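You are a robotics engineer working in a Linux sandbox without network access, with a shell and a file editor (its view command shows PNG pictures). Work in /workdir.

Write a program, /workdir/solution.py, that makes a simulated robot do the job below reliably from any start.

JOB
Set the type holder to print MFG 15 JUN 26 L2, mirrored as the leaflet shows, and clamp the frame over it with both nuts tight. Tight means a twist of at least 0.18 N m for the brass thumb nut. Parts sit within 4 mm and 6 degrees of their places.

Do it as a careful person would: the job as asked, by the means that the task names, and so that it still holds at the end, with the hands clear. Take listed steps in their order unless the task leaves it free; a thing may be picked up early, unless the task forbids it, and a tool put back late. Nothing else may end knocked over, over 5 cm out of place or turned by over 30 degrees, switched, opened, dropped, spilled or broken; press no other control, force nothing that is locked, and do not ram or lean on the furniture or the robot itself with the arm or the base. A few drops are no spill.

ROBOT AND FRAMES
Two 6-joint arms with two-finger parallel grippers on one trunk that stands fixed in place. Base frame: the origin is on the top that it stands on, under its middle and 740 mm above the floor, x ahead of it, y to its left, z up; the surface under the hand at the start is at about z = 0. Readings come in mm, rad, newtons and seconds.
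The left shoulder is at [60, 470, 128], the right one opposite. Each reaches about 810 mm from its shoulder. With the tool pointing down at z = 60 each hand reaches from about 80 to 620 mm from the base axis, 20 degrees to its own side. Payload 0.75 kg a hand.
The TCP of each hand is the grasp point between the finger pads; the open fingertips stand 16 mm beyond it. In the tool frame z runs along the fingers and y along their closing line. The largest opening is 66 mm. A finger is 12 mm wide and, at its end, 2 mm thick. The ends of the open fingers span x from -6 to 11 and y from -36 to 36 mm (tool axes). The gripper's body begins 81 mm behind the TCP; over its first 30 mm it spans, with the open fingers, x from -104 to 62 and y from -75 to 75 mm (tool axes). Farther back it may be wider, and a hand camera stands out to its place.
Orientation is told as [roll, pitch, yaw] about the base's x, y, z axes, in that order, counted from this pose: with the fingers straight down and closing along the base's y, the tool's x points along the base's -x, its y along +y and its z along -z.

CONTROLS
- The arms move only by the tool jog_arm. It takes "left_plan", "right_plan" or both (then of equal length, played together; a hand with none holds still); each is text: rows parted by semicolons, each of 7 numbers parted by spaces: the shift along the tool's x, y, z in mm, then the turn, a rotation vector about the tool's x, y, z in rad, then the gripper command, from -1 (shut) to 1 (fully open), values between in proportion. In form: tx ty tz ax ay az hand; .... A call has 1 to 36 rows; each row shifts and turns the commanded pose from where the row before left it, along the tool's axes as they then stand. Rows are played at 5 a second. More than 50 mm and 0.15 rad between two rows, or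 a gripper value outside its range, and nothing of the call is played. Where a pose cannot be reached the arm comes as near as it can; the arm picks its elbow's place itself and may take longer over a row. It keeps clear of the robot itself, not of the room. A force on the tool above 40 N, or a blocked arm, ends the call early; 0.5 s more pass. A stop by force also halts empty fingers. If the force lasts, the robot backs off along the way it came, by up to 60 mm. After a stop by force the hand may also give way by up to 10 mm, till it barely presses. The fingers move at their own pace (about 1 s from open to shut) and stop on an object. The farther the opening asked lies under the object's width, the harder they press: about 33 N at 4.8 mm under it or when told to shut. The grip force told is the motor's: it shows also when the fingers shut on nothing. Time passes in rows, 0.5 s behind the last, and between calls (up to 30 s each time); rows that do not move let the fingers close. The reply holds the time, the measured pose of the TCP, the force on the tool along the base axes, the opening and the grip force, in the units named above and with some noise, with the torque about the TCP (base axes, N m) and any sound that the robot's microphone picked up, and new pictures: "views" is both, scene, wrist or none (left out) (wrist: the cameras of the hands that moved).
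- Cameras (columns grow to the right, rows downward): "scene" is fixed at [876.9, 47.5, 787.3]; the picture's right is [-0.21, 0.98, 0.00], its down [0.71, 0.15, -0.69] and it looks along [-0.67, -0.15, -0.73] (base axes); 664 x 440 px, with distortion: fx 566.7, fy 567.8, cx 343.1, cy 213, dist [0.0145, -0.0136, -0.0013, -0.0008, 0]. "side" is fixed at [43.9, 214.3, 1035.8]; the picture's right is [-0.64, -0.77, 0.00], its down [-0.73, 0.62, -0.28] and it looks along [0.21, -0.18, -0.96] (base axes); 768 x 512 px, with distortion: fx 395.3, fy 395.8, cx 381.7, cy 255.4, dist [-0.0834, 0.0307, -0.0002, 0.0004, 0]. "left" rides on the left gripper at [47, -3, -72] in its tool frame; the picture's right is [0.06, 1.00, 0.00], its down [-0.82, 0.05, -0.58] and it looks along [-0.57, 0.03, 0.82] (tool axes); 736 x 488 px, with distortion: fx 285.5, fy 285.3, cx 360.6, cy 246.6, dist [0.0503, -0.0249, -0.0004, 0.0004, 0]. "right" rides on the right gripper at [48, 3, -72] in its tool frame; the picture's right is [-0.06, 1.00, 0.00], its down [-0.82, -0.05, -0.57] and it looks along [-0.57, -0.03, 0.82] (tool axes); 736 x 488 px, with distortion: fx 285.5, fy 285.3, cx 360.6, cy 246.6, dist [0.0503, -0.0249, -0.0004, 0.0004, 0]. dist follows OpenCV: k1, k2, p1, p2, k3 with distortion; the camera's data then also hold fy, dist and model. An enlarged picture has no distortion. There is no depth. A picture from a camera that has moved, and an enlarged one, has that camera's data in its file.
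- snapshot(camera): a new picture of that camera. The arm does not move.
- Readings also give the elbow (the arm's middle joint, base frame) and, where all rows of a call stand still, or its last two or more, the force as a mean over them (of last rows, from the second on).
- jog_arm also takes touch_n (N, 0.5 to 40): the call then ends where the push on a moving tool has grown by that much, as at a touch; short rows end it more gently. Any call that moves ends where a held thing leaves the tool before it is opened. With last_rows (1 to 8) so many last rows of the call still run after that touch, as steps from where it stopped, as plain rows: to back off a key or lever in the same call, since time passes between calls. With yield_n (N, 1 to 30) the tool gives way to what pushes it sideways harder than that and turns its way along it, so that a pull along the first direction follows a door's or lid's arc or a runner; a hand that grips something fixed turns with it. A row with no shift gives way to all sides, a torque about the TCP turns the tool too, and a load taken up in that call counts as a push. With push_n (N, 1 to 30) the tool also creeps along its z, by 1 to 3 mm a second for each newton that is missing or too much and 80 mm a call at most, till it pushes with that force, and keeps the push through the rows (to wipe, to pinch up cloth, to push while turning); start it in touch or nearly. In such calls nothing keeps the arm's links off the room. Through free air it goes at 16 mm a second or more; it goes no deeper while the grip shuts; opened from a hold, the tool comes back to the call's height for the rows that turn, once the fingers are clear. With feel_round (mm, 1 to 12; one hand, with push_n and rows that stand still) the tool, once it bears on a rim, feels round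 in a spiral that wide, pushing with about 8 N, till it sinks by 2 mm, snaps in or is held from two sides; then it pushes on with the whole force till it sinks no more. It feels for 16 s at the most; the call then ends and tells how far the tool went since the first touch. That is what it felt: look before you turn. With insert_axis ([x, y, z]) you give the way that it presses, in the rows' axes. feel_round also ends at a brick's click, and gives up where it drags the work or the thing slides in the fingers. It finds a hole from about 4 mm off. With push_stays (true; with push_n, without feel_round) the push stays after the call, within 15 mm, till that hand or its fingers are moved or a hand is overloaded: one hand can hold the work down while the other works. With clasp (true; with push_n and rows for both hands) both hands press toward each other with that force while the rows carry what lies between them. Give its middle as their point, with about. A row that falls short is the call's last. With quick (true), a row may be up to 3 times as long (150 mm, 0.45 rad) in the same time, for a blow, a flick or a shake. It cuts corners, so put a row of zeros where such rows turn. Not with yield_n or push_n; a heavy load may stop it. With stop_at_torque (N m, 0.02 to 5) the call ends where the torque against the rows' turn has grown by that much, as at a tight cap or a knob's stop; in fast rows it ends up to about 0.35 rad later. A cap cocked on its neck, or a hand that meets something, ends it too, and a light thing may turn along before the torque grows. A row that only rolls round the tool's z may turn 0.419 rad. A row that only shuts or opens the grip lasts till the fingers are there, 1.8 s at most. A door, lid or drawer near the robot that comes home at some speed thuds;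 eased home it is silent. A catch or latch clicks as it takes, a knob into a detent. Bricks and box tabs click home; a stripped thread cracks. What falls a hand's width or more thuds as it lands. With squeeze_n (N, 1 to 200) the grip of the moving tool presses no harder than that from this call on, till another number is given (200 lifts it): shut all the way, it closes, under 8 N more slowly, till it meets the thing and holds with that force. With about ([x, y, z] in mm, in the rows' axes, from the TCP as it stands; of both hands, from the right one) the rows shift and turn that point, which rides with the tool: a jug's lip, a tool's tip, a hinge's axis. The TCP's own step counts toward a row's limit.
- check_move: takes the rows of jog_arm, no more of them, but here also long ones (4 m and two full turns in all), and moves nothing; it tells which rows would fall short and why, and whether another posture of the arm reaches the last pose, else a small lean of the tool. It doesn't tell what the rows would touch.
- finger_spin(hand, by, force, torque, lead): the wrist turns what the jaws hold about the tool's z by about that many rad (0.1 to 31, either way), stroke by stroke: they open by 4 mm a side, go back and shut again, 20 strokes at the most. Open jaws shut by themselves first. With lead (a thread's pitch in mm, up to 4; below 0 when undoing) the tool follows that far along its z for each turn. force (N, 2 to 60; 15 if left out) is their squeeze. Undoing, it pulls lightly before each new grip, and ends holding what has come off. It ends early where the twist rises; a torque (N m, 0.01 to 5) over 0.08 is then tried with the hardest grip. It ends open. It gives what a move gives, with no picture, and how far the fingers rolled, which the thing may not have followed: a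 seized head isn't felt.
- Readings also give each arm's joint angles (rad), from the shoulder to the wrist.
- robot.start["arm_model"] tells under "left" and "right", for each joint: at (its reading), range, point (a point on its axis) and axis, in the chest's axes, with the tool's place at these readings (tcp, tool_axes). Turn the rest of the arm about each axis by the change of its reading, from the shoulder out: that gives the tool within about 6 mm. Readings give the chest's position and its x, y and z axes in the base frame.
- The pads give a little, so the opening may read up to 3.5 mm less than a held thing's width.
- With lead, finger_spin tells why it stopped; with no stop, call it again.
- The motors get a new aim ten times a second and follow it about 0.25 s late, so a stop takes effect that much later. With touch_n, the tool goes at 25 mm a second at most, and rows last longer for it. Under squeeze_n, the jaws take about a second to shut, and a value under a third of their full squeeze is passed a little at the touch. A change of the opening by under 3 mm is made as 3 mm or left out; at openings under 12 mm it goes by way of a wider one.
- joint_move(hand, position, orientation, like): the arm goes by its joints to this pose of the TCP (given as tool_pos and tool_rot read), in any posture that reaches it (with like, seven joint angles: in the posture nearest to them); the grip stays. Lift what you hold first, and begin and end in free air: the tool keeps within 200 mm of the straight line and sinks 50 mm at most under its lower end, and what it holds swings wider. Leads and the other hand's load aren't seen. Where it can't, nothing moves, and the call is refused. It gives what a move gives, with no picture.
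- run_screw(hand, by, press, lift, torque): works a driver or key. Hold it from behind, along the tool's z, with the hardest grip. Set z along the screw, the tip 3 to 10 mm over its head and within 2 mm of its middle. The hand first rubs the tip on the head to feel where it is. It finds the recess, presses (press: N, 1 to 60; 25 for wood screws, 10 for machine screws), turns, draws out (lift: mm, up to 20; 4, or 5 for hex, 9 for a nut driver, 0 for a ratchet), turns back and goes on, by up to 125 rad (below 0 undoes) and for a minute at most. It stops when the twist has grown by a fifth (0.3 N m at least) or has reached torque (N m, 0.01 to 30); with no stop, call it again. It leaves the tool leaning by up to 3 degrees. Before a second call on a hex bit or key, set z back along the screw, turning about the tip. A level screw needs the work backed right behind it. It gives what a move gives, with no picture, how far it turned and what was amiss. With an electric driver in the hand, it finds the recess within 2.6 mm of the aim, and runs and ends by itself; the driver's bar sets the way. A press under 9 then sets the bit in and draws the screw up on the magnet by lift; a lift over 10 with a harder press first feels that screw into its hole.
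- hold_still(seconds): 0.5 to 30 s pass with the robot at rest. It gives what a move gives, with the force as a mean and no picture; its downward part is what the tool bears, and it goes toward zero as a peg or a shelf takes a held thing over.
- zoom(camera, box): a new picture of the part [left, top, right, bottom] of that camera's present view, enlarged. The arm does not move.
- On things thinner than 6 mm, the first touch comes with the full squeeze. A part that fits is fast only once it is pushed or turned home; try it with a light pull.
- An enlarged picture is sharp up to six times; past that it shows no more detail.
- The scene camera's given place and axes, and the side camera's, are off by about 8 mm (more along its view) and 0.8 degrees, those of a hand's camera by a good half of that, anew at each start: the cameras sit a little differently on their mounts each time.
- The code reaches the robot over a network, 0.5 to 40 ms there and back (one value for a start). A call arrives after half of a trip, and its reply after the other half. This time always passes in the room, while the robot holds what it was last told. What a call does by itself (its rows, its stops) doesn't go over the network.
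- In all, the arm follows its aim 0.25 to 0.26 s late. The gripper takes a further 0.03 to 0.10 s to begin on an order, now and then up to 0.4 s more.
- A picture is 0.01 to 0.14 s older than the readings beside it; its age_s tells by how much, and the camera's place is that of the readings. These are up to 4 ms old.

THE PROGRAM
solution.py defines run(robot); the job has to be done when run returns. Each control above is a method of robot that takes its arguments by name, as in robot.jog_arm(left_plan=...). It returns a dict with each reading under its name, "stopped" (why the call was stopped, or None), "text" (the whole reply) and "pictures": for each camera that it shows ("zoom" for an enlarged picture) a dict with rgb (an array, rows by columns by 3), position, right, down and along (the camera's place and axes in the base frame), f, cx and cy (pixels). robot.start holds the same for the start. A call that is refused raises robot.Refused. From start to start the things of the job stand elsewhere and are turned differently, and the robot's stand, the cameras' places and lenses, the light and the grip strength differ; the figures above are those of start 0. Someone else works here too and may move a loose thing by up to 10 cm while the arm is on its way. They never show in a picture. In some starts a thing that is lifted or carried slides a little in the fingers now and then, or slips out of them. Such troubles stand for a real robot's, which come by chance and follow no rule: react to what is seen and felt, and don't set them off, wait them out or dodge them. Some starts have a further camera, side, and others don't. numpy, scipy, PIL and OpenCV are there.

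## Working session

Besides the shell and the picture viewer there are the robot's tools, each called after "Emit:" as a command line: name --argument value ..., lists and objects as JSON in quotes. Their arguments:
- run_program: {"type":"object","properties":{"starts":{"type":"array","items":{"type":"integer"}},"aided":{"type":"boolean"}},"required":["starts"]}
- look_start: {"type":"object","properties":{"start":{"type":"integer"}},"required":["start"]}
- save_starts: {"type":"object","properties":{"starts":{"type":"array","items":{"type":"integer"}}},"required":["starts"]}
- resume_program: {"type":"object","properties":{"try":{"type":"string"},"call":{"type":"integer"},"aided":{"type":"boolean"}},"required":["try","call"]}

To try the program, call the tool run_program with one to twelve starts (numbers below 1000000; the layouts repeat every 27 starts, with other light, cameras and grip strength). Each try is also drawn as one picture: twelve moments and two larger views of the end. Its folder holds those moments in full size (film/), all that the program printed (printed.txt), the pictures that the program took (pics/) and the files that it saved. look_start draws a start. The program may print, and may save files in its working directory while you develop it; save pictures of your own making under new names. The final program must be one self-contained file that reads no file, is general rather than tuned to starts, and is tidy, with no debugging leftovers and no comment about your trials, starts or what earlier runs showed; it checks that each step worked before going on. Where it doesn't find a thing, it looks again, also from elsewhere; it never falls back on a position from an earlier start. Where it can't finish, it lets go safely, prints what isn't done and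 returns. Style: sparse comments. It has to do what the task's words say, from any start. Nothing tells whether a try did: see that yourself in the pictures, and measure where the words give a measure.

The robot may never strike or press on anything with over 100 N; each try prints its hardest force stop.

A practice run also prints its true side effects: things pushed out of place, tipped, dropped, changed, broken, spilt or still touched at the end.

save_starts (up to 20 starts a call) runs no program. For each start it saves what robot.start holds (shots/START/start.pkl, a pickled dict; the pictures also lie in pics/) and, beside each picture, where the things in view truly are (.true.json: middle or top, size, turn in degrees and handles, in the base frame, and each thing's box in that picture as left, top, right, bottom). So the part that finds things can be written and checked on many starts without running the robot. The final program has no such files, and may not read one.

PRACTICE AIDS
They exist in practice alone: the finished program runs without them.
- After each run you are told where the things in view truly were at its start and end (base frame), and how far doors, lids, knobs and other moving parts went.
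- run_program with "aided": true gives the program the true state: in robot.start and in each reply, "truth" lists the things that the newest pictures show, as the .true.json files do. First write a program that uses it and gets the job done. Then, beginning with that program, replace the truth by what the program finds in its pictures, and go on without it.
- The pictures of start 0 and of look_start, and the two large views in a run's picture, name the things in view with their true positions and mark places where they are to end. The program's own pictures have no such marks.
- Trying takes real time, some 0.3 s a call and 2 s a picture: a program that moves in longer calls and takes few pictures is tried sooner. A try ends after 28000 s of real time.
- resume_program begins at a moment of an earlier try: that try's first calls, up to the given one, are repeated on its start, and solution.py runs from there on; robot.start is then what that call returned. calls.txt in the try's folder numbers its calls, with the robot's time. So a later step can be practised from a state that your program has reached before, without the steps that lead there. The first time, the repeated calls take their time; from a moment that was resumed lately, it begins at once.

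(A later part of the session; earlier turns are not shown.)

Emit:
run_program --starts '[26,24,21,14,8,41,43,45,47,49,52,55]'

```text
start 26: the program ran to its end; ended at 1051 s after 580 calls; force stops 0; side effects: none; picture: runs/044_start26/film.png
truly, at the start (base frame, mm): mfg type middle [263.0, 264.0, 19.0], turned -91.0 degrees; figure one type middle [149.0, 209.0, 19.0], turned -91.0 degrees; figure five type middle [204.0, 149.0, 19.0], turned -91.0 degrees; june type middle [208.0, 323.0, 19.0], turned -91.0 degrees; figure two type middle [152.0, 325.0, 19.0], turned -91.0 degrees; figure six type middle [260.0, 148.0, 19.0], turned -91.0 degrees; letter l type middle [207.0, 265.0, 19.0], turned -91.0 degrees; figure two type middle [261.0, 206.0, 19.0], turned -91.0 degrees; clamp frame middle [303.0, -351.0, 17.0], turned -107.0 degrees; brass thumb nut middle [82.0, -243.0, 6.0], turned 131.0 degrees; brass thumb nut middle [448.0, -322.0, 6.0], turned -6.0 degrees; leaflet middle [511.0, -56.0, 133.0], turned -93.0 degrees; july type middle [205.0, 207.0, 19.0], turned -91.0 degrees; figure three type middle [264.0, 322.0, 19.0], turned -91.0 degrees; type case middle [206.0, 236.0, 6.0], turned -91.0 degrees; exp type middle [148.0, 151.0, 19.0], turned -91.0 degrees
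truly, at the end (base frame, mm): mfg type middle [235.0, -111.0, 39.0], turned -90.0 degrees; figure one type middle [235.0, -86.0, 39.0], turned -90.0 degrees; figure five type middle [235.0, -72.0, 39.0], turned -90.0 degrees; june type middle [235.0, -47.0, 39.0], turned -90.0 degrees; figure two type middle [235.0, 20.0, 39.0], turned -90.0 degrees; figure six type middle [235.0, -8.0, 39.0], turned -90.0 degrees; letter l type middle [235.0, 6.0, 39.0], turned -90.0 degrees; figure two type middle [235.0, -22.0, 39.0], turned -90.0 degrees; clamp frame middle [234.0, -51.0, 39.0], turned -90.0 degrees; brass thumb nut middle [235.0, -162.0, 47.0], turned 47.0 degrees; brass thumb nut middle [235.0, 62.0, 47.0], turned 175.0 degrees; figure three type middle [264.0, 322.0, 19.0], turned -91.0 degrees; frame rest middle [303.0, -351.0, 7.0], turned -107.0 degrees; figure seven type middle [151.0, 267.0, 19.0], turned -91.0 degrees; type case middle [206.0, 236.0, 6.0], turned -91.0 degrees; july type middle [205.0, 207.0, 19.0], turned -91.0 degrees
474  the nut has slid in the fingers

start 24: the program ran to its end; ended at 939 s after 520 calls; force stops 0; side effects: none; picture: runs/044_start24/film.png
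truly, at the start (base frame, mm): mfg type middle [317.0, 323.0, 19.0], turned -107.0 degrees; figure one type middle [193.0, 300.0, 19.0], turned -107.0 degrees; figure five type middle [231.0, 228.0, 19.0], turned -107.0 degrees; june type middle [280.0, 395.0, 19.0], turned -107.0 degrees; figure two type middle [227.0, 411.0, 19.0], turned -107.0 degrees; figure six type middle [284.0, 212.0, 19.0], turned -107.0 degrees; letter l type middle [264.0, 339.0, 19.0], turned -107.0 degrees; figure two type middle [301.0, 268.0, 19.0], turned -107.0 degrees; clamp frame middle [333.0, -294.0, 17.0], turned -112.0 degrees; brass thumb nut middle [359.0, -83.0, 6.0], turned -86.0 degrees; brass thumb nut middle [447.0, -208.0, 6.0], turned 63.0 degrees; figure three type middle [334.0, 379.0, 19.0], turned -107.0 degrees; leaflet middle [577.0, 51.0, 133.0], turned -88.0 degrees; figure seven type middle [210.0, 356.0, 19.0], turned -107.0 degrees; july type middle [247.0, 284.0, 19.0], turned -107.0 degrees; type case middle [255.0, 312.0, 6.0], turned -107.0 degrees
truly, at the end (base frame, mm): mfg type middle [285.0, -61.0, 39.0], turned -90.0 degrees; figure one type middle [285.0, -36.0, 39.0], turned -90.0 degrees; figure five type middle [285.0, -22.0, 39.0], turned -90.0 degrees; june type middle [285.0, 3.0, 39.0], turned -90.0 degrees; figure two type middle [285.0, 28.0, 39.0], turned -90.0 degrees; figure six type middle [285.0, 42.0, 39.0], turned -90.0 degrees; letter l type middle [285.0, 56.0, 39.0], turned -90.0 degrees; figure two type middle [285.0, 70.0, 39.0], turned -90.0 degrees; clamp frame middle [284.0, -1.0, 39.0], turned -90.0 degrees; brass thumb nut middle [285.0, 112.0, 47.0], turned -94.0 degrees; brass thumb nut middle [285.0, -112.0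, 47.0], turned 63.0 degrees; figure seven type middle [210.0, 356.0, 19.0], turned -107.0 degrees; july type middle [247.0, 284.0, 19.0], turned -107.0 degrees; type case middle [255.0, 312.0, 6.0], turned -107.0 degrees; figure three type middle [334.0, 379.0, 19.0], turned -107.0 degrees; exp type middle [177.0, 244.0, 19.0], turned -107.0 degrees

start 21: the program ran to its end; ended at 966 s after 529 calls; force stops 0; side effects: none; picture: runs/044_start21/film.png
truly, at the start (base frame, mm): mfg type middle [213.0, 295.0, 19.0], turned -72.0 degrees; figure one type middle [125.0, 205.0, 19.0], turned -72.0 degrees; figure five type middle [196.0, 167.0, 19.0], turned -72.0 degrees; june type middle [142.0, 333.0, 19.0], turned -72.0 degrees; figure two type middle [89.0, 315.0, 19.0], turned -72.0 degrees; figure six type middle [250.0, 185.0, 19.0], turned -72.0 degrees; letter l type middle [160.0, 278.0, 19.0], turned -72.0 degrees; figure two type middle [231.0, 240.0, 19.0], turned -72.0 degrees; clamp frame middle [326.0, -377.0, 17.0], turned -86.0 degrees; brass thumb nut middle [234.0, -307.0, 6.0], turned 63.0 degrees; brass thumb nut middle [298.0, -219.0, 6.0], turned -106.0 degrees; leaflet middle [434.0, 52.0, 133.0], turned -87.0 degrees; figure three type middle [195.0, 350.0, 19.0], turned -72.0 degrees; july type middle [178.0, 223.0, 19.0], turned -72.0 degrees; type case middle [169.0, 250.0, 6.0], turned -72.0 degrees; exp type middle [143.0, 150.0, 19.0], turned -72.0 degrees
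truly, at the end (base frame, mm): mfg type middle [235.0, -111.0, 39.0], turned -90.0 degrees; figure one type middle [235.0, -86.0, 39.0], turned -90.0 degrees; figure five type middle [235.0, -72.0, 39.0], turned -90.0 degrees; june type middle [235.0, -47.0, 39.0], turned -90.0 degrees; figure two type middle [235.0, 20.0, 39.0], turned -90.0 degrees; figure six type middle [235.0, -8.0, 39.0], turned -90.0 degrees; letter l type middle [235.0, 6.0, 39.0], turned -90.0 degrees; figure two type middle [235.0, -22.0, 39.0], turned -90.0 degrees; clamp frame middle [235.0, -50.0, 39.0], turned -90.0 degrees; brass thumb nut middle [235.0, -162.0, 47.0], turned -22.0 degrees; brass thumb nut middle [235.0, 62.0, 47.0], turned 104.0 degrees; figure three type middle [195.0, 350.0, 19.0], turned -72.0 degrees; frame rest middle [327.0, -377.0, 7.0], turned -86.0 degrees; july type middle [178.0, 223.0, 19.0], turned -72.0 degrees; type case middle [169.0, 250.0, 6.0], turned -72.0 degrees; figure seven type middle [107.0, 260.0, 19.0], turned -72.0 degrees
399  the nut wasn't seen clearly

start 14: the program ran to its end; ended at 928 s after 521 calls; force stops 0; side effects: none; picture: runs/044_start14/film.png
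truly, at the start (base frame, mm): mfg type middle [292.0, 306.0, 19.0], turned -80.0 degrees; figure one type middle [191.0, 229.0, 19.0], turned -80.0 degrees; figure five type middle [256.0, 182.0, 19.0], turned -80.0 degrees; june type middle [227.0, 353.0, 19.0], turned -80.0 degrees; figure two type middle [172.0, 344.0, 19.0], turned -80.0 degrees; figure six type middle [312.0, 191.0, 19.0], turned -80.0 degrees; letter l type middle [237.0, 296.0, 19.0], turned -80.0 degrees; figure two type middle [302.0, 248.0, 19.0], turned -80.0 degrees; clamp frame middle [240.0, -351.0, 17.0], turned -84.0 degrees; brass thumb nut middle [396.0, -50.0, 6.0], turned 88.0 degrees; brass thumb nut middle [350.0, -10.0, 6.0], turned 83.0 degrees; leaflet middle [539.0, -45.0, 133.0], turned -88.0 degrees; figure three type middle [282.0, 363.0, 19.0], turned -80.0 degrees; exp type middle [201.0, 172.0, 19.0], turned -80.0 degrees; july type middle [247.0, 239.0, 19.0], turned -80.0 degrees; type case middle [242.0, 268.0, 6.0], turned -80.0 degrees
truly, at the end (base frame, mm): mfg type middle [285.0, -61.0, 39.0], turned -90.0 degrees; figure one type middle [285.0, -36.0, 39.0], turned -90.0 degrees; figure five type middle [285.0, -22.0, 39.0], turned -90.0 degrees; june type middle [285.0, 3.0, 39.0], turned -90.0 degrees; figure two type middle [285.0, 28.0, 39.0], turned -90.0 degrees; figure six type middle [285.0, 42.0, 39.0], turned -90.0 degrees; letter l type middle [285.0, 56.0, 39.0], turned -90.0 degrees; figure two type middle [285.0, 72.0, 39.0], turned -90.0 degrees; clamp frame middle [286.0, -1.0, 39.0], turned -90.0 degrees; brass thumb nut middle [285.0, -112.0, 47.0], turned 77.0 degrees; brass thumb nut middle [285.0, 112.0, 47.0], turned 69.0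 degrees; figure three type middle [282.0, 363.0, 19.0], turned -80.0 degrees; frame rest middle [240.0, -351.0, 7.0], turned -84.0 degrees; figure seven type middle [182.0, 287.0, 19.0], turned -80.0 degrees; july type middle [246.0, 239.0, 19.0], turned -80.0 degrees; type case middle [242.0, 268.0, 6.0], turned -80.0 degrees
379  the nut wasn't seen clearly

start 8: the program ran to its end; ended at 898 s after 478 calls; force stops 0; side effects: none; picture: runs/044_start8/film.png
truly, at the start (base frame, mm): mfg type middle [224.0, 245.0, 19.0], turned -94.0 degrees; figure one type middle [108.0, 195.0, 19.0], turned -94.0 degrees; figure five type middle [160.0, 133.0, 19.0], turned -94.0 degrees; june type middle [172.0, 306.0, 19.0], turned -94.0 degrees; figure two type middle [116.0, 310.0, 19.0], turned -94.0 degrees; figure six type middle [215.0, 129.0, 19.0], turned -94.0 degrees; letter l type middle [168.0, 249.0, 19.0], turned -94.0 degrees; figure two type middle [219.0, 187.0, 19.0], turned -94.0 degrees; clamp frame middle [268.0, -306.0, 17.0], turned -120.0 degrees; brass thumb nut middle [154.0, 1.0, 6.0], turned -175.0 degrees; brass thumb nut middle [357.0, -94.0, 6.0], turned -69.0 degrees; leaflet middle [529.0, 22.0, 133.0], turned -93.0 degrees; july type middle [164.0, 191.0, 19.0], turned -94.0 degrees; exp type middle [104.0, 137.0, 19.0], turned -94.0 degrees; figure three type middle [228.0, 303.0, 19.0], turned -94.0 degrees; type case middle [166.0, 220.0, 6.0], turned -94.0 degrees
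truly, at the end (base frame, mm): mfg type middle [235.0, -111.0, 39.0], turned -90.0 degrees; figure one type middle [235.0, -86.0, 39.0], turned -90.0 degrees; figure five type middle [235.0, -72.0, 39.0], turned -90.0 degrees; june type middle [235.0, -47.0, 39.0], turned -90.0 degrees; figure two type middle [235.0, -22.0, 39.0], turned -90.0 degrees; figure six type middle [235.0, -8.0, 39.0], turned -90.0 degrees; letter l type middle [235.0, 6.0, 39.0], turned -90.0 degrees; figure two type middle [235.0, 20.0, 39.0], turned -90.0 degrees; clamp frame middle [235.0, -51.0, 39.0], turned -90.0 degrees; brass thumb nut middle [235.0, 62.0, 47.0], turned 175.0 degrees; brass thumb nut middle [235.0, -162.0, 47.0], turned 23.0 degrees; figure three type middle [228.0, 303.0, 19.0], turned -94.0 degrees; frame rest middle [268.0, -306.0, 7.0], turned -120.0 degrees; figure seven type middle [112.0, 252.0, 19.0], turned -94.0 degrees; type case middle [166.0, 220.0, 6.0], turned -94.0 degrees; july type middle [164.0, 191.0, 19.0], turned -94.0 degrees

start 41: the program ran to its end; ended at 908 s after 494 calls; force stops 0; side effects: none; picture: runs/044_start41/film.png
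truly, at the start (base frame, mm): mfg type middle [292.0, 305.0, 19.0], turned -80.0 degrees; figure one type middle [191.0, 229.0, 19.0], turned -80.0 degrees; figure five type middle [256.0, 182.0, 19.0], turned -80.0 degrees; june type middle [227.0, 353.0, 19.0], turned -80.0 degrees; figure two type middle [172.0, 344.0, 19.0], turned -80.0 degrees; figure six type middle [312.0, 191.0, 19.0], turned -80.0 degrees; letter l type middle [237.0, 296.0, 19.0], turned -80.0 degrees; figure two type middle [302.0, 248.0, 19.0], turned -80.0 degrees; clamp frame middle [240.0, -351.0, 17.0], turned -84.0 degrees; brass thumb nut middle [396.0, -50.0, 6.0], turned 88.0 degrees; brass thumb nut middle [350.0, -10.0, 6.0], turned 83.0 degrees; figure three type middle [282.0, 363.0, 19.0], turned -80.0 degrees; leaflet middle [539.0, -45.0, 133.0], turned -88.0 degrees; exp type middle [201.0, 172.0, 19.0], turned -80.0 degrees; july type middle [247.0, 239.0, 19.0], turned -80.0 degrees; type case middle [242.0, 267.0, 6.0], turned -80.0 degrees
truly, at the end (base frame, mm): mfg type middle [285.0, -61.0, 39.0], turned -90.0 degrees; figure one type middle [285.0, -36.0, 39.0], turned -90.0 degrees; figure five type middle [285.0, -22.0, 39.0], turned -90.0 degrees; june type middle [285.0, 3.0, 39.0], turned -90.0 degrees; figure two type middle [285.0, 28.0, 39.0], turned -90.0 degrees; figure six type middle [285.0, 42.0, 39.0], turned -90.0 degrees; letter l type middle [285.0, 56.0, 39.0], turned -90.0 degrees; figure two type middle [285.0, 70.0, 39.0], turned -90.0 degrees; clamp frame middle [286.0, 0.0, 39.0], turned -90.0 degrees; brass thumb nut middle [285.0, -112.0, 47.0], turned 46.0 degrees; brass thumb nut middle [285.0, 112.0, 47.0], turned -28.0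 degrees; figure three type middle [282.0, 363.0, 19.0], turned -80.0 degrees; figure seven type middle [182.0, 287.0, 19.0], turned -80.0 degrees; frame rest middle [240.0, -351.0, 7.0], turned -84.0 degrees; july type middle [247.0, 239.0, 19.0], turned -80.0 degrees; type case middle [242.0, 267.0, 6.0], turned -80.0 degrees

start 43: the program ran to its end; ended at 894 s after 490 calls; force stops 0; side effects: none; picture: runs/044_start43/film.png
truly, at the start (base frame, mm): mfg type middle [349.0, 263.0, 19.0], turned -93.0 degrees; figure one type middle [234.0, 210.0, 19.0], turned -93.0 degrees; figure five type middle [288.0, 150.0, 19.0], turned -93.0 degrees; june type middle [295.0, 324.0, 19.0], turned -93.0 degrees; figure two type middle [239.0, 326.0, 19.0], turned -93.0 degrees; figure six type middle [343.0, 147.0, 19.0], turned -93.0 degrees; letter l type middle [293.0, 266.0, 19.0], turned -93.0 degrees; figure two type middle [346.0, 205.0, 19.0], turned -93.0 degrees; clamp frame middle [305.0, -340.0, 17.0], turned -63.0 degrees; brass thumb nut middle [373.0, 38.0, 6.0], turned -83.0 degrees; brass thumb nut middle [292.0, -59.0, 6.0], turned -83.0 degrees; leaflet middle [529.0, -124.0, 133.0], turned -89.0 degrees; july type middle [290.0, 208.0, 19.0], turned -93.0 degrees; figure three type middle [351.0, 321.0, 19.0], turned -93.0 degrees; figure seven type middle [237.0, 268.0, 19.0], turned -93.0 degrees; type case middle [291.0, 237.0, 6.0], turned -93.0 degrees
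truly, at the end (base frame, mm): mfg type middle [235.0, -111.0, 39.0], turned -90.0 degrees; figure one type middle [235.0, -86.0, 39.0], turned -90.0 degrees; figure five type middle [235.0, -72.0, 39.0], turned -90.0 degrees; june type middle [235.0, -47.0, 39.0], turned -90.0 degrees; figure two type middle [235.0, -22.0, 39.0], turned -90.0 degrees; figure six type middle [235.0, -8.0, 39.0], turned -90.0 degrees; letter l type middle [235.0, 6.0, 39.0], turned -90.0 degrees; figure two type middle [235.0, 20.0, 39.0], turned -90.0 degrees; clamp frame middle [235.0, -51.0, 39.0], turned -90.0 degrees; brass thumb nut middle [235.0, 62.0, 47.0], turned 90.0 degrees; brass thumb nut middle [235.0, -162.0, 47.0], turned -2.0 degrees; figure seven type middle [237.0, 268.0, 19.0], turned -93.0 degrees; frame rest middle [305.0, -339.0, 7.0], turned -63.0 degrees; figure three type middle [351.0, 321.0, 19.0], turned -93.0 degrees; july type middle [290.0, 208.0, 19.0], turned -93.0 degrees; type case middle [291.0, 237.0, 6.0], turned -93.0 degrees
328  the frame isn't seen in the fingers

start 45: the program ran to its end; ended at 886 s after 474 calls; force stops 0; side effects: none; picture: runs/044_start45/film.png
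truly, at the start (base frame, mm): mfg type middle [271.0, 261.0, 19.0], turned -96.0 degrees; figure one type middle [153.0, 215.0, 19.0], turned -96.0 degrees; figure five type middle [203.0, 151.0, 19.0], turned -96.0 degrees; june type middle [221.0, 324.0, 19.0], turned -96.0 degrees; figure two type middle [166.0, 330.0, 19.0], turned -96.0 degrees; figure six type middle [259.0, 145.0, 19.0], turned -96.0 degrees; letter l type middle [215.0, 267.0, 19.0], turned -96.0 degrees; figure two type middle [265.0, 203.0, 19.0], turned -96.0 degrees; clamp frame middle [220.0, -366.0, 17.0], turned -92.0 degrees; brass thumb nut middle [338.0, -127.0, 6.0], turned -105.0 degrees; brass thumb nut middle [200.0, -74.0, 6.0], turned -121.0 degrees; leaflet middle [498.0, 67.0, 133.0], turned -92.0 degrees; figure three type middle [277.0, 318.0, 19.0], turned -96.0 degrees; exp type middle [147.0, 157.0, 19.0], turned -96.0 degrees; july type middle [209.0, 209.0, 19.0], turned -96.0 degrees; type case middle [212.0, 238.0, 6.0], turned -96.0 degrees
truly, at the end (base frame, mm): mfg type middle [285.0, -111.0, 39.0], turned -90.0 degrees; figure one type middle [285.0, -86.0, 39.0], turned -90.0 degrees; figure five type middle [285.0, -72.0, 39.0], turned -90.0 degrees; june type middle [285.0, -47.0, 39.0], turned -90.0 degrees; figure two type middle [285.0, -22.0, 39.0], turned -90.0 degrees; figure six type middle [285.0, -8.0, 39.0], turned -90.0 degrees; letter l type middle [285.0, 6.0, 39.0], turned -90.0 degrees; figure two type middle [285.0, 21.0, 39.0], turned -90.0 degrees; clamp frame middle [285.0, -50.0, 39.0], turned -90.0 degrees; brass thumb nut middle [285.0, -162.0, 47.0], turned -104.0 degrees; brass thumb nut middle [285.0, 62.0, 47.0], turned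 -117.0 degrees; figure three type middle [277.0, 318.0, 19.0], turned -96.0 degrees; frame rest middle [220.0, -366.0, 7.0], turned -92.0 degrees; figure seven type middle [159.0, 272.0, 19.0], turned -96.0 degrees; july type middle [209.0, 209.0, 19.0], turned -96.0 degrees; type case middle [212.0, 238.0, 6.0], turned -96.0 degrees

start 47: the program ran to its end; ended at 1099 s after 874 calls; force stops 2, the hardest at 45 N; side effects: none; picture: runs/044_start47/film.png
truly, at the start (base frame, mm): mfg type middle [276.0, 292.0, 19.0], turned -63.0 degrees; figure one type middle [202.0, 189.0, 19.0], turned -63.0 degrees; figure five type middle [278.0, 163.0, 19.0], turned -63.0 degrees; june type middle [200.0, 318.0, 19.0], turned -63.0 degrees; figure two type middle [150.0, 293.0, 19.0], turned -63.0 degrees; figure six type middle [328.0, 188.0, 19.0], turned -63.0 degrees; letter l type middle [226.0, 266.0, 19.0], turned -63.0 degrees; figure two type middle [302.0, 240.0, 19.0], turned -63.0 degrees; clamp frame middle [208.0, -388.0, 17.0], turned -76.0 degrees; brass thumb nut middle [182.0, -165.0, 6.0], turned 142.0 degrees; brass thumb nut middle [369.0, -287.0, 6.0], turned 176.0 degrees; leaflet middle [535.0, -105.0, 133.0], turned -93.0 degrees; july type middle [252.0, 215.0, 19.0], turned -63.0 degrees; exp type middle [229.0, 138.0, 19.0], turned -63.0 degrees; type case middle [239.0, 240.0, 6.0], turned -63.0 degrees; figure seven type middle [176.0, 241.0, 19.0], turned -63.0 degrees
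truly, at the end (base frame, mm): mfg type middle [235.0, -111.0, 39.0], turned -90.0 degrees; figure one type middle [235.0, -86.0, 39.0], turned -90.0 degrees; figure five type middle [235.0, -72.0, 39.0], turned -90.0 degrees; june type middle [235.0, -47.0, 39.0], turned -90.0 degrees; figure two type middle [235.0, -22.0, 39.0], turned -90.0 degrees; figure six type middle [235.0, -8.0, 39.0], turned -90.0 degrees; letter l type middle [235.0, 6.0, 39.0], turned -90.0 degrees; figure two type middle [235.0, 20.0, 39.0], turned -90.0 degrees; clamp frame middle [235.0, -50.0, 39.0], turned -90.0 degrees; brass thumb nut middle [235.0, 62.0, 47.0], turned -84.0 degrees; brass thumb nut middle [235.0, -162.0, 47.0], turned -112.0 degrees; figure three type middle [250.0, 343.0, 19.0], turned -63.0 degrees; frame rest middle [210.0, -387.0, 7.0], turned -76.0 degrees; figure seven type middle [176.0, 241.0, 19.0], turned -63.0 degrees; july type middle [252.0, 215.0, 19.0], turned -63.0 degrees; type case middle [239.0, 240.0, 6.0], turned -63.0 degrees
319  the frame has slid in the fingers
329 lower<put_down  the force on the tool passed its limit  [ 200. -353.   21.]
363  the frame has slid in the fingers
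372 lower<put_down  the force on the tool passed its limit  [ 202. -366.   20.]
409  the frame has slid in the fingers
442  the frame has slid in the fingers
481  the frame has slid in the fingers

start 49: the program ran to its end; ended at 901 s after 511 calls; force stops 0; side effects: none; picture: runs/044_start49/film.png
truly, at the start (base frame, mm): mfg type middle [363.0, 355.0, 19.0], turned -78.0 degrees; figure one type middle [266.0, 275.0, 19.0], turned -78.0 degrees; figure five type middle [332.0, 230.0, 19.0], turned -78.0 degrees; june type middle [296.0, 400.0, 19.0], turned -78.0 degrees; figure two type middle [242.0, 389.0, 19.0], turned -78.0 degrees; figure six type middle [387.0, 241.0, 19.0], turned -78.0 degrees; letter l type middle [308.0, 343.0, 19.0], turned -78.0 degrees; figure two type middle [375.0, 298.0, 19.0], turned -78.0 degrees; clamp frame middle [314.0, -342.0, 17.0], turned -117.0 degrees; brass thumb nut middle [107.0, -340.0, 6.0], turned 69.0 degrees; brass thumb nut middle [341.0, -83.0, 6.0], turned 177.0 degrees; july type middle [320.0, 287.0, 19.0], turned -78.0 degrees; type case middle [314.0, 315.0, 6.0], turned -78.0 degrees; figure three type middle [351.0, 412.0, 19.0], turned -78.0 degrees; figure seven type middle [254.0, 332.0, 19.0], turned -78.0 degrees; exp type middle [278.0, 218.0, 19.0], turned -78.0 degrees
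truly, at the end (base frame, mm): mfg type middle [285.0, -61.0, 39.0], turned -90.0 degrees; figure one type middle [285.0, -36.0, 39.0], turned -90.0 degrees; figure five type middle [285.0, -22.0, 39.0], turned -90.0 degrees; june type middle [285.0, 3.0, 39.0], turned -90.0 degrees; figure two type middle [285.0, 28.0, 39.0], turned -90.0 degrees; figure six type middle [285.0, 42.0, 39.0], turned -90.0 degrees; letter l type middle [285.0, 56.0, 39.0], turned -90.0 degrees; figure two type middle [285.0, 70.0, 39.0], turned -90.0 degrees; clamp frame middle [285.0, 0.0, 39.0], turned -90.0 degrees; brass thumb nut middle [285.0, -112.0, 47.0], turned 154.0 degrees; brass thumb nut middle [285.0, 112.0, 47.0], turned 155.0 degrees; figure seven type middle [254.0, 332.0, 19.0], turned -78.0 degrees; july type middle [320.0, 287.0, 19.0], turned -78.0 degrees; frame rest middle [314.0, -342.0, 7.0], turned -117.0 degrees; type case middle [314.0, 315.0, 6.0], turned -78.0 degrees; exp type middle [278.0, 218.0, 19.0], turned -78.0 degrees

start 52: the program ran to its end; ended at 981 s after 528 calls; force stops 0; side effects: none; picture: runs/044_start52/film.png
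truly, at the start (base frame, mm): mfg type middle [296.0, 250.0, 19.0], turned -113.0 degrees; figure one type middle [171.0, 242.0, 19.0], turned -113.0 degrees; figure five type middle [199.0, 166.0, 19.0], turned -113.0 degrees; june type middle [268.0, 326.0, 19.0], turned -113.0 degrees; figure two type middle [217.0, 348.0, 19.0], turned -113.0 degrees; figure six type middle [250.0, 144.0, 19.0], turned -113.0 degrees; letter l type middle [245.0, 273.0, 19.0], turned -113.0 degrees; figure two type middle [273.0, 197.0, 19.0], turned -113.0 degrees; clamp frame middle [305.0, -399.0, 17.0], turned -113.0 degrees; brass thumb nut middle [96.0, -137.0, 6.0], turned 29.0 degrees; brass thumb nut middle [330.0, -150.0, 6.0], turned 108.0 degrees; figure three type middle [319.0, 304.0, 19.0], turned -113.0 degrees; type case middle [234.0, 246.0, 6.0], turned -113.0 degrees; july type middle [222.0, 219.0, 19.0], turned -113.0 degrees; leaflet middle [508.0, -111.0, 133.0], turned -87.0 degrees; figure seven type middle [194.0, 295.0, 19.0], turned -113.0 degrees
truly, at the end (base frame, mm): mfg type middle [235.0, -111.0, 39.0], turned -90.0 degrees; figure one type middle [235.0, -86.0, 39.0], turned -90.0 degrees; figure five type middle [235.0, -72.0, 39.0], turned -90.0 degrees; june type middle [235.0, -47.0, 39.0], turned -90.0 degrees; figure two type middle [235.0, -22.0, 39.0], turned -90.0 degrees; figure six type middle [235.0, -8.0, 39.0], turned -90.0 degrees; letter l type middle [235.0, 6.0, 39.0], turned -90.0 degrees; figure two type middle [235.0, 21.0, 39.0], turned -90.0 degrees; clamp frame middle [236.0, -50.0, 39.0], turned -90.0 degrees; brass thumb nut middle [235.0, 62.0, 47.0], turned 125.0 degrees; brass thumb nut middle [235.0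, -162.0, 47.0], turned 103.0 degrees; figure seven type middle [194.0, 295.0, 19.0], turned -113.0 degrees; figure three type middle [319.0, 303.0, 19.0], turned -113.0 degrees; frame rest middle [305.0, -399.0, 7.0], turned -113.0 degrees; july type middle [222.0, 219.0, 19.0], turned -113.0 degrees; type case middle [234.0, 246.0, 6.0], turned -113.0 degrees

start 55: the program ran to its end; ended at 909 s after 498 calls; force stops 0; side effects: none; picture: runs/044_start55/film.png
truly, at the start (base frame, mm): mfg type middle [209.0, 279.0, 19.0], turned -73.0 degrees; figure one type middle [119.0, 191.0, 19.0], turned -73.0 degrees; figure five type middle [190.0, 152.0, 19.0], turned -73.0 degrees; june type middle [138.0, 318.0, 19.0], turned -73.0 degrees; figure two type middle [85.0, 301.0, 19.0], turned -73.0 degrees; figure six type middle [243.0, 168.0, 19.0], turned -73.0 degrees; letter l type middle [155.0, 263.0, 19.0], turned -73.0 degrees; figure two type middle [226.0, 224.0, 19.0], turned -73.0 degrees; clamp frame middle [256.0, -345.0, 17.0], turned -90.0 degrees; brass thumb nut middle [144.0, -135.0, 6.0], turned 90.0 degrees; brass thumb nut middle [34.0, -262.0, 6.0], turned -89.0 degrees; leaflet middle [454.0, 57.0, 133.0], turned -85.0 degrees; exp type middle [136.0, 135.0, 19.0], turned -73.0 degrees; figure three type middle [192.0, 335.0, 19.0], turned -73.0 degrees; july type middle [172.0, 207.0, 19.0], turned -73.0 degrees; type case middle [164.0, 235.0, 6.0], turned -73.0 degrees
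truly, at the end (base frame, mm): mfg type middle [235.0, -111.0, 39.0], turned -90.0 degrees; figure one type middle [235.0, -86.0, 39.0], turned -90.0 degrees; figure five type middle [235.0, -72.0, 39.0], turned -90.0 degrees; june type middle [235.0, -47.0, 39.0], turned -90.0 degrees; figure two type middle [235.0, 20.0, 39.0], turned -90.0 degrees; figure six type middle [235.0, -8.0, 39.0], turned -90.0 degrees; letter l type middle [235.0, 6.0, 39.0], turned -90.0 degrees; figure two type middle [235.0, -22.0, 39.0], turned -90.0 degrees; clamp frame middle [236.0, -49.0, 39.0], turned -90.0 degrees; brass thumb nut middle [235.0, 62.0, 47.0], turned 58.0 degrees; brass thumb nut middle [235.0, -162.0, 47.0], turned -25.0 degrees; figure three type middle [192.0, 335.0, 19.0], turned -73.0 degrees; frame rest middle [256.0, -345.0, 7.0], turned -90.0 degrees; july type middle [172.0, 207.0, 19.0], turned -73.0 degrees; type case middle [164.0, 235.0, 6.0], turned -73.0 degrees; figure seven type middle [102.0, 246.0, 19.0], turned -73.0 degrees
```

```bash
cd /workdir && cat dev/lg.sh; dev/lg.sh 044_start47 295 400 190 | grep -v "rescue<" | head -90
```

```text
#!/bin/bash
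# lg.sh run from to : compact log between clock times
awk -v a=$2 -v b=$3 '/^[0-9]+ /{t=$1} t>=a&&t<=b' runs/$1/log.txt | sed 's/ e\[[^]]*\]//; s/\]\[[^]]*\] F/] F/; s/<<genexpr>//; s/ g[0-9]* *$//; s/stopped in row [0-9]* ([a-z]* hand): //; s/; the commanded pose[^M]*//; s/ *stops so far.*//; s/\[ */[/g' | tr -s ' ' | cut -c1-${4:-130}
295 l rise<insert at[235.5 16.7 100.3] miss[0.2 -1.6 -3.2] F[0.2 -0.9 -5.5] w27.9
 fit264 sight_holder<check_set s0.71 n188 d[-0.6 -0.3 1.7][-0.2 -0.5 -0.2] 
 fit265 check_set<step s0.73 n241 d[0.1 0.5 -0. ][0.5 0.4 -0.1] H:[-69.2 0.7 -12. ] [0.5 0.4 -0.1]
## fit_frame 
299 l travel<park at[245.1 328.8 242.6] miss[-4.9 -1.2 2.6] F[3.2 -4.4 3.3] w27.9
302 r travel<above_holder at[231.3 -101.5 185.4] miss[-3.6 0.6 -4.6] F[-2. -8.6 -3.2] w66.0
 fit266 sight_holder<take_bearings s0.90 n364 d[-8.8 4.1 -1.1][1.6 -0.6 3.5] 
 fit267 read_line<fit_frame s0.93 n373 d[-0.2 0.1 -0.3][0.3 0.1 0. ] H:[-0.2 0.1 -0.3] [0.3 0.1 0. ]
 fit268 read_line<fit_frame s0.97 n100 d[1.1 -0.1 0. ][-0. -0. -0.] H:[61.1 0.1 -12.3] [0.3 0.1 0. ]
 fit269 read_line<fit_frame s1.00 n18 d[0. -0.2 -0. ][-0. -0. 0.] H:[36.1 -0. -12.3] [0.3 0.1 0.1]
 fit270 read_line<fit_frame s1.00 n29 d[-0.2 -0.5 -0. ][-0. -0. -0.] H:[22.2 -0.4 -12.3] [0.3 0.1 0. ]
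 fit271 read_line<fit_frame s0.92 n79 d[-0. -0. 0.][0. 0. 0.] H:[-2.7 0.1 -12.3] [0.3 0.1 0. ]
 fit272 read_line<fit_frame s0.97 n29 d[-0.1 -0.1 -0. ][-0. 0. -0.] H:[-27.7 0. -12.2] [0.3 0.1 -0. ]
 fit273 read_line<fit_frame s0.96 n25 d[0.6 -0.2 -0. ][-0. -0. 0.1] H:[-41.6 -0. -12.2] [0.3 0.1 0.1]
 fit274 read_line<fit_frame s1.00 n27 d[0.5 -0. -0. ][0. 0. 0.1] H:[-55.6 0.1 -12.2] [0.3 0.1 0.2]
 fit275 read_line<fit_frame s0.97 n30 d[-0.2 0.1 0. ][0. 0. 0.1] H:[-69.6 0.2 -12.2] [0.3 0.1 0.2]
 fit276 find_bar<find_frame s0.43 n62 d[1.3 14.9 -1.9][0. 0.9 -0.9] H:[-356.1 89.5 -18.9] [-0.2 0.9 25.7]
 fit277 find_bar<find_frame s0.86 n178 d[-0.3 3.2 1.8][0.5 0.3 0.6] H:[319.7 -22.1 -15.2] [0.5 0.3 13.7]
 fit278 find_bar<find_frame s0.36 n37 d[24.6 3.5 -11.7][-0. 0.2 0.3] H:[-478.2 -179.4 -28.7] [-0.1 0.1 67.3]
 fit279 find_bar<find_frame s0.47 n77 d[-32. -20.7 -12. ][0.1 0.1 -0.9] H:[283.9 76.2 -29. ] [0.1 0.1 -23.8]
 fit280 find_bar<find_frame s0.41 n64 d[1.6 4.1 4.4][0.1 0.1 -0. ] H:[-327. 79.8 -12.6] [0. 0.1 26.6]
 fit281 find_bar<find_frame s0.72 n121 d[25.9 -0.7 1.1][0.1 0.1 0.2] H:[330.1 -19.9 -15.9] [0.1 0.1 13.2]
306 r travel<overview at[204. -330.3 263.5] miss[-1.1 -0.3 3.5] F[2.9 4.1 4.6] w66.0
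 fit282 find_bar<find_frame s0.90 n217 d[-4.8 -1.8 0.7][-0. -0.8 0.1] H:[344.4 -28.3 -16.3] [0.1 -0.8 13.2]
 fit283 find_bar<find_frame s0.67 n168 d[19.5 -2.3 0.3][0. -0.6 0.1] H:[300.1 -38.7 -16.7] [0.1 -0.6 13.2]
311 r travel<pick at[199.9 -356.3 102.3] miss[0.5 3.3 -1.3] F[-0.2 0.8 3.5] w54.0
 fit284 pick<fit_frame s0.82 n239 d[-4.1 2.3 -0.5][0.5 -0. 1.7] H:[339.9 -27. -16.8] [0.6 -0.7 14.9]
 fit285 pick<fit_frame s0.77 n224 d[-4.7 2.7 -0.3][2.5 -0.8 1.7] H:[339.2 -26.9 -17.2] [-8.8 -2.4 14.9]
 fit286 pick<fit_frame s0.85 n248 d[-6.5 3. 3.5][-0.3 1.7 1.5] H:[337.6 -27.6 -12.4] [11. 2. 14.8]
313 r settle<pick at[200.1 -356.3 54.7] miss[0.7 -1. 1.6] F[1.3 1.2 3.9] w54.0
 fit287 pick<fit_frame s0.95 n290 d[-1.3 -0.2 0.1][-0. 0.3 0.6] H:[338.7 -27.5 -16.7] [0.5 -0.5 15.5]
314 r settle<take at[199.2 -355.3 38.4] miss[0.8 -1. 1.1] F[1.9 0.3 3.2] w54.0
315 r settle<take at[197.4 -354.6 36. ] miss[-1. -0.3 -1.3] F[1.7 -0.3 1.7] w54.0
316 r settle<take at[199.4 -353.8 29. ] miss[1. 0.5 0.7] F[-0.2 1.8 3.2] w54.0
317 r take<pick at[199.5 -354.1 28.8] miss[1.1 0.2 0.5] F[-0.9 1.5 6.5] w39.3
319 r take<pick at[198.1 -355.5 41.4] miss[-0.3 -1.2 -0.9] F[0. -1. -7.] w39.3
 fit288 fit<measure_load s0.91 n267 d[-0.6 -0.7 0.8][-0.1 0.2 -0. ] H:[339. -29.2 -3.7] [0.2 -0.2 14.9]
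!! the frame has slid in the fingers
 held [-39.6 0.6 0.2] [0.2 0. 0. ]
!!! the frame has slid in the fingers
320 l free_hands<persist at[244.9 330.8 241.9] miss[-5.1 0.8 1.9] F[1.5 -2.4 -0.3] w35.9
321 r travel<put_down at[198.9 -354.7 46.7] miss[-0.2 -0.2 0.7] F[1. -1.5 -5.6] w39.3
322 r lower<put_down at[199.2 -353.9 42.8] miss[0.3 0.8 1.1] F[1.9 0.3 2.2] w39.3
323 r lower<put_down at[199.3 -353.9 37.1] miss[0.4 0.8 0.4] F[1.2 0. 2.4] w39.3
324 r lower<put_down at[199.2 -354.2 32.1] miss[0.3 0.5 0.4] F[1.9 1.1 2.6] w39.3
326 r lower<put_down at[199.6 -353.7 29. ] miss[0.7 1. 2.3] F[-0.7 0.1 12.9] w39.3
327 r lower<put_down at[199.4 -353.4 25.2] miss[0.5 1.3 3.5] F[-0.9 0.3 18.2] w39.4
328 r lower<put_down at[199.6 -353.4 20.8] miss[0.7 1.3 4.1] F[-1.8 1.4 25.3] w38.7
!! the right hand: the force on the tool passed its limit at 45 N (the readings are from after the stop)
329 r lower<put_down at[199.7 -353.3 20.9] miss[0. -0. -0.] F[-1. -0.9 2.1] w38.6 g25 STOP the force on the tool passed its limit at 45 N (the readings are from after the M[0.12, 0.1, -0.03]
330 r travel<put_down at[197.4 -355. 44. ] miss[-1.7 -0.5 -2. ] F[-2. 0.7 -6.1] w38.5 g25
331 r lower<put_down at[198.3 -355.3 40.6] miss[0.9 -0.3 1.6] F[0.3 1.2 3.5] w38.5 g25
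332 r lower<put_down at[198.5 -355.5 35.7] miss[1.1 -0.5 1.7] F[0.7 1.4 2.4] w38.5 g25
333 r lower<put_down at[199.1 -355.4 30.8] miss[1.7 -0.4 1.8] F[-0.5 1.9 3. ] w38.5 g25
334 r lower<put_down at[199.7 -355.7 25.6] miss[2.3 -0.7 1.6] F[-0.5 0.5 2.1] w38.5 g26
336 r lower<put_down at[199.9 -355.5 20.9] miss[2.5 -0.5 1.9] F[-0.8 1.6 6.8] w38.5 g25
337 r lower<put_down at[199.9 -355.4 20.4] miss[2.5 -0.4 6.4] F[-2.8 0.1 30.1] w38.0 g25
338 r lower<put_down at[199. -355.2 20.4] miss[1.6 -0.2 1. ] F[-1.1 -1. -4. ] w37.8 g25
339 r put_down<free_hands at[199.4 -355. 20.7] miss[2. -0. 1.3] F[1. 2.6 -4.8] w53.8 g0
341 r rise<put_down at[197.5 -357.9 70.5] miss[-1.9 -2.9 -0.2] F[0.9 -1.4 -5.2] w53.8 g0
343 r rise<free_hands at[197.7 -356.9 128.9] miss[0.2 1. -1.1] F[-1.4 -0.3 -6.2] w53.8 g0
## fit_frame 
347 r travel<above_holder at[234.9 -101.3 186.2] miss[0. 0.8 -3.8] F[-3.6 -8.9 -3.6] w53.8 g0
 fit295 sight_holder<on_holder s0.96 n415 d[0. -0.8 -1. ][0.2 -0. -0. ] 
 fit296 best_frame<on_holder s0.52 n160 d[-0.6 -2.1 -4.2][0.4 -0.7 -0.1] H:[-0.7 -2. 0.7] [0.3 -0.6 -0.1]
 fit297 best_frame<on_holder s0.67 n163 d[-5.7 -4.1 10.6][6.3 -0.1 -0. ] H:[-5.8 -4. 16.4] [6.2 0. 0. ]
 fit298 best_frame<on_holder s0.70 n179 d[13.4 -4.5 5.7][2.9 3. -0.2] H:[12.9 -4.4 18.3] [2.9 -0.4 -0.1]
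 fit299 best_frame<on_holder s0.64 n163 d[11.3 -4.1 5.1][6.7 -3.4 0.2] H:[11.5 -4. 16.2] [6.7 0.2 0.1]
 fit300 best_frame<on_holder s0.58 n184 d[-7. -4.6 -1.9][2. -0.1 -0. ] H:[-7.1 -4.5 19. ] [1.9 -0. 0. ]
 fit301 best_frame<on_holder s0.60 n170 d[-10.4 -0.4 2.8][-0.2 0.3 0.4] H:[-10.5 9.4 20.4] [-34.6 0.5 0.4]
 fit302 best_frame<on_holder s0.65 n163 d[-5.3 2.1 -2.6][-12.8 -0.1 0. ] H:[-5.4 -4.7 16.9] [21.6 -0. 0. ]
 fit303 find_bar<find_frame s0.88 n184 d[0.5 2.9 2.3][0.6 -0. -1.8] H:[320.6 -18.3 -14.7] [0.6 0.1 11.3]
 fit304 find_bar<find_frame s0.45 n64 d[2.5 14.9 -2.4][0. 0.8 -0.8] H:[-355.1 90.1 -19.4] [-0.2 0.8 25.8]
 fit305 find_bar<find_frame s0.34 n35 d[24.9 3.9 -11.6][0. 0.1 0.3] H:[-478.5 -179. -28.6] [-0. 0.1 67.4]
 fit306 find_bar<find_frame s0.51 n82 d[-32.4 -20. -10.4][0.1 0.1 -0.9] H:[267.9 81.1 -27.4] [0.1 0.1 -23.8]
 fit307 find_bar<find_frame s0.41 n63 d[1.4 4.2 4.1][0.1 0. -0.1] H:[-327.2 79.8 -12.9] [0. 0.1 26.5]
 fit308 find_bar<find_frame s0.50 n81 d[37.8 -18.9 -8.6][0.1 -0.2 3.1] H:[266.6 81.1 -25.6] [0. -0.2 -24.3]
351 r travel<overview at[213.3 -322.1 263.7] miss[0.1 -1.3 3.7] F[2.3 4.4 3.1] w53.8 g0
 fit309 find_bar<find_frame s0.92 n226 d[0.2 0.3 1.6][-0.4 -0.9 1.8] H:[344.9 -25.1 -15.4] [-0.4 -0.9 10.4]
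 fit310 find_bar<find_frame s0.67 n169 d[23.8 0.1 1. ][-0.4 -0.9 1.8] H:[300.1 -33.3 -16. ] [-0.3 -0.9 10.4]
356 r travel<pick at[207.4 -370.1 102.3] miss[0.4 2.2 0.1] F[2.1 0.6 4.2] w53.8 g0
 fit311 pick<fit_frame s0.87 n263 d[-3.1 2. 0.9][-0.2 -0.8 1.4] H:[341.5 -23.7 -14.5] [-0.5 -1.7 11.8]
 fit312 pick<fit_frame s0.85 n257 d[-1.9 1.6 3.2][3.8 -0.8 1.3] H:[342.6 -23.2 -12.6] [-7.9 -2.2 11.7]
 fit313 pick<fit_frame s0.83 n251 d[-2.2 2. 1.6][-3.3 -0.4 1.5] H:[342.4 -23.8 -13.5] [7.9 -0.7 11.9]
358 r settle<pick at[206.8 -369.4 53.9] miss[-1. -0.5 1.2] F[2.6 0.1 3.7] w53.8 g0
 fit314 pick<fit_frame s0.82 n233 d[-2. 0.9 0.3][-0.2 0.3 0.5] H:[339.3 -23.2 -14.3] [-0.8 -1.4 12.3]
359 r settle<take at[207.3 -366.2 36.8] miss[-0.8 0.7 -0.3] F[1.8 0.7 3. ] w53.8 g0
360 r settle<take at[208.1 -366.7 28.6] miss[0. 0.2 0.5] F[1.1 2.3 3.2] w53.8 g0
362 r take<pick at[208.2 -368. 27.7] miss[0.1 -1.1 -0.4] F[-1. 0.8 1.1] w39.3 g25
363 r take<pick at[207.4 -368.3 40.8] miss[-0.7 -1.4 -1.3] F[-1. -0.7 -6. ] w39.3 g25
```

```bash
cd /workdir && dev/lg.sh 044_start47 363 600 170 | grep -v "rescue<" | grep -E "held|take<pick|!!|##|pick<fit_frame s0.9|lay" | head -60; ls -d runs/*_start20 runs/*_start47; grep -c check_move runs/044_start47/calls.txt
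```

```text
363 r take<pick at[207.4 -368.3 40.8] miss[-0.7 -1.4 -1.3] F[-1. -0.7 -6. ] w39.3 g25
!! the frame has slid in the fingers
 held [-17.9 -0.3 0.2] [-0.3 -0.6 0. ]
!!! the frame has slid in the fingers
!! the right hand: the force on the tool passed its limit at 44 N (the readings are from after the stop)
## fit_frame 
 fit338 pick<fit_frame s0.93 n284 d[-2.8 1.5 1.6][-0.9 -1. 1.5] H:[340. -19.7 -14. ] [-0.9 -2.1 13.9]
408 r take<pick at[210.4 -366.8 28. ] miss[-0.5 -1.1 0. ] F[-2.9 -1. 7. ] w39.3 g25
409 r take<pick at[208.8 -367.4 41. ] miss[-2.1 -1.7 -1. ] F[-0.3 -1.1 -5.8] w39.3 g24
!! the frame has slid in the fingers
 held [-17.6 -0.4 1. ] [0.2 -1.1 -0.2]
!!! the frame has slid in the fingers
## fit_frame 
 fit369 pick<fit_frame s0.97 n233 d[-2.1 0.7 -0.4][-0.3 0.4 0.5] H:[338.7 -27.1 -14.3] [-0.6 -1.7 15.8]
440 r take<pick at[197.5 -349.4 28.4] miss[0.1 0.1 -0.6] F[-0.1 1.6 3.3] w39.3 g25
442 r take<pick at[197. -350. 41.3] miss[-0.4 -0.5 -1.7] F[-0.3 -0.1 -6.5] w39.3 g25
!! the frame has slid in the fingers
 held [-38.5 -0.2 0.1] [-0.2 -0.7 0.3]
!!! the frame has slid in the fingers
## fit_frame 
 fit394 pick<fit_frame s0.92 n239 d[-3.3 4. 1.6][-0.7 -0.8 1.5] H:[340.9 -26. -14.2] [-1. -2.1 15.2]
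 fit395 pick<fit_frame s0.92 n235 d[-1.4 3.1 5.9][2. -1.2 1.2] H:[342.6 -25.4 -10.6] [-9.8 -3.4 15. ]
480 r take<pick at[198.8 -350.9 28.6] miss[0.1 -1.6 -0.3] F[-1.3 -0.8 0.1] w39.3 g25
481 r take<pick at[197.6 -351.3 42. ] miss[-1.1 -2. -0.9] F[-0.3 -0.2 -6.8] w39.3 g25
!! the frame has slid in the fingers
 held [-36.8 -0.4 0.6] [0.5 -1. 0.1]
!!! the frame has slid in the fingers
## fit_frame 
519 r take<pick at[208.4 -392.1 26.6] miss[0.6 0.2 -0.6] F[-2.9 0. 5.8] w39.3 g25
520 r take<pick at[207.2 -393.2 39.3] miss[-0.6 -0.9 -1.9] F[-1.5 1.2 -5.5] w39.3 g24
 held [2. -0.8 -1.1] [-0.5 -0.6 -0.4]
527 r travel<lay at[182.3 -53.2 99.3] miss[-1.7 0.4 -4.1] F[1.2 2. 2.2] w39.3 g25
 held [3.1 -0.4 -0.1] [0.2 -0.9 -0.2]
529 r settle<lay at[201.1 -55. 82. ] miss[-1.5 0.8 0.6] F[-0.8 0.4 2.5] w39.3 g24
531 r settle<lay at[228.3 -55.9 76.1] miss[-1.1 -0.3 0. ] F[3.3 8.2 -0.9] w39.3 g24
 held [3.2 -0.2 -1.6] [0.7 0.3 0.1]
533 r settle<lay at[229.6 -55.1 70.1] miss[-0.4 0.9 0.4] F[1.8 10.3 -2. ] w39.3 g25
535 r lay at[229.4 -55.9 63.4] miss[-0.6 0.1 3.7] F[-2.5 -2.9 7.5] w39.3 g25
540 r lay at[233.7 -54.4 59.5] miss[-1.2 1.5 0.6] F[3.6 7.2 -2. ] w39.3 g25
544 r lay at[233.6 -53.9 52.3] miss[-1.3 1. 0.8] F[-0.7 -2. 1. ] w39.3 g25
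546 r lay at[234. -53.2 51.3] miss[-0.9 1.4 6.4] F[0. -0.1 10.7] w39.3 g25
547 r lay at[233.7 -53.3 51.4] miss[-1.2 1.3 0.1] F[2.1 2.8 -5.4] w39.3 g25
548 r lay at[233.7 -53.4 52.4] miss[-1.2 1.2 1.1] F[1.8 1.8 -4.3] w54.3 g0
550 r rise<lay at[232.7 -53.1 121.4] miss[-1. 0.3 -1. ] F[0. 0.6 -5.3] w54.3 g0
## fasten 112.0
568 r take<pick at[367.6 -291.4 18.1] miss[-0.1 0.5 -0.7] F[3.4 1.6 5.8] w24.8 g25
569 r take<pick at[366. -292.1 31. ] miss[-1.7 -0.2 -1.8] F[-0.7 -0.8 -5.6] w24.8 g24
 held [-0.2 -1.2 -1.2] [-0.4 1.4 0.1]
 held [-0.2 -1.1 -1.3] [-0.3 2.3 0.1]
runs/044_start47
245ls: cannot access 'runs/*_start20': No such file or directory
```

```bash
cd /workdir && cat dev/lib.py; sed -n 1,12p runs/044_start47/calls.txt | cut -c1-200; grep -n check_move runs/044_start47/calls.txt | sed -n 9,14p | cut -c1-300
```

```text
import glob,pickle,json,sys,time
for _f in sorted(glob.glob('/workdir/src/*.py')): exec(compile(open(_f).read(),_f,'exec'))
np.set_printoptions(precision=2,suppress=True,linewidth=200)
def loadpic(path):
    d=json.load(open(path[:-4]+'.json')); d['rgb']=cv2.imread(path)[:,:,::-1].copy(); return d
def readpose(r,h): return pose(r[h+'_tool_pos'],Rotation.from_euler('xyz',r[h+'_tool_rot']).as_matrix()@FINGERS_DOWN)
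def overlay(pic,items,im=None,col=(0,0,255)):
    if im is None:
        im=pic.rgb[:,:,::-1].copy()
    for model,T in items:
        for e in np.array(model(carry(inv(T),pic.eye)),float):
            P=carry(T,e[0]+(e[1]-e[0])*np.linspace(0,1,8)[:,None]);P=P[carry(inv(pic.camera),P)[:,2]>5]
            if len(P)>1: cv2.polylines(im,[np.round(np.clip(pic.pixels(P),-3000,3000)*16).astype(np.int32)],False,col,1,cv2.LINE_AA,4)
    return im
def tile(ims,cols,sc=1,out='/workdir/tmp/a.png',labels=None):
    ims=[cv2.resize(i,None,fx=sc,fy=sc,interpolation=cv2.INTER_AREA if sc<1 else cv2.INTER_CUBIC) for i in ims]
    H=max(i.shape[0] for i in ims);W=max(i.shape[1] for i in ims);rows=(len(ims)+cols-1)//cols
    c=np.zeros((rows*H,cols*W,3),np.uint8)
    for k,i in enumerate(ims):
        i=np.ascontiguousarray(i)
        if labels: cv2.putText(i,str(labels[k]),(3,14),0,0.45,(0,255,255),1)
        c[k//cols*H:k//cols*H+i.shape[0],k%cols*W:k%cols*W+i.shape[1]]=i
    cv2.imwrite(out,c)
1 3.2 s jog_arm
2 5.8 s jog_arm
3 5.8 s snapshot
4 9.6 s jog_arm
5 9.6 s snapshot
6 13.2 s jog_arm
7 13.2 s snapshot
8 13.3 s zoom
9 13.6 s zoom
10 16.0 s jog_arm
11 16.0 s snapshot
12 16.1 s zoom
251:251 306.3 s check_move
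252:252 306.3 s check_move
253:253 306.3 s check_move
254:254 306.4 s check_move
255:255 306.4 s check_move
256:256 306.4 s check_move
```

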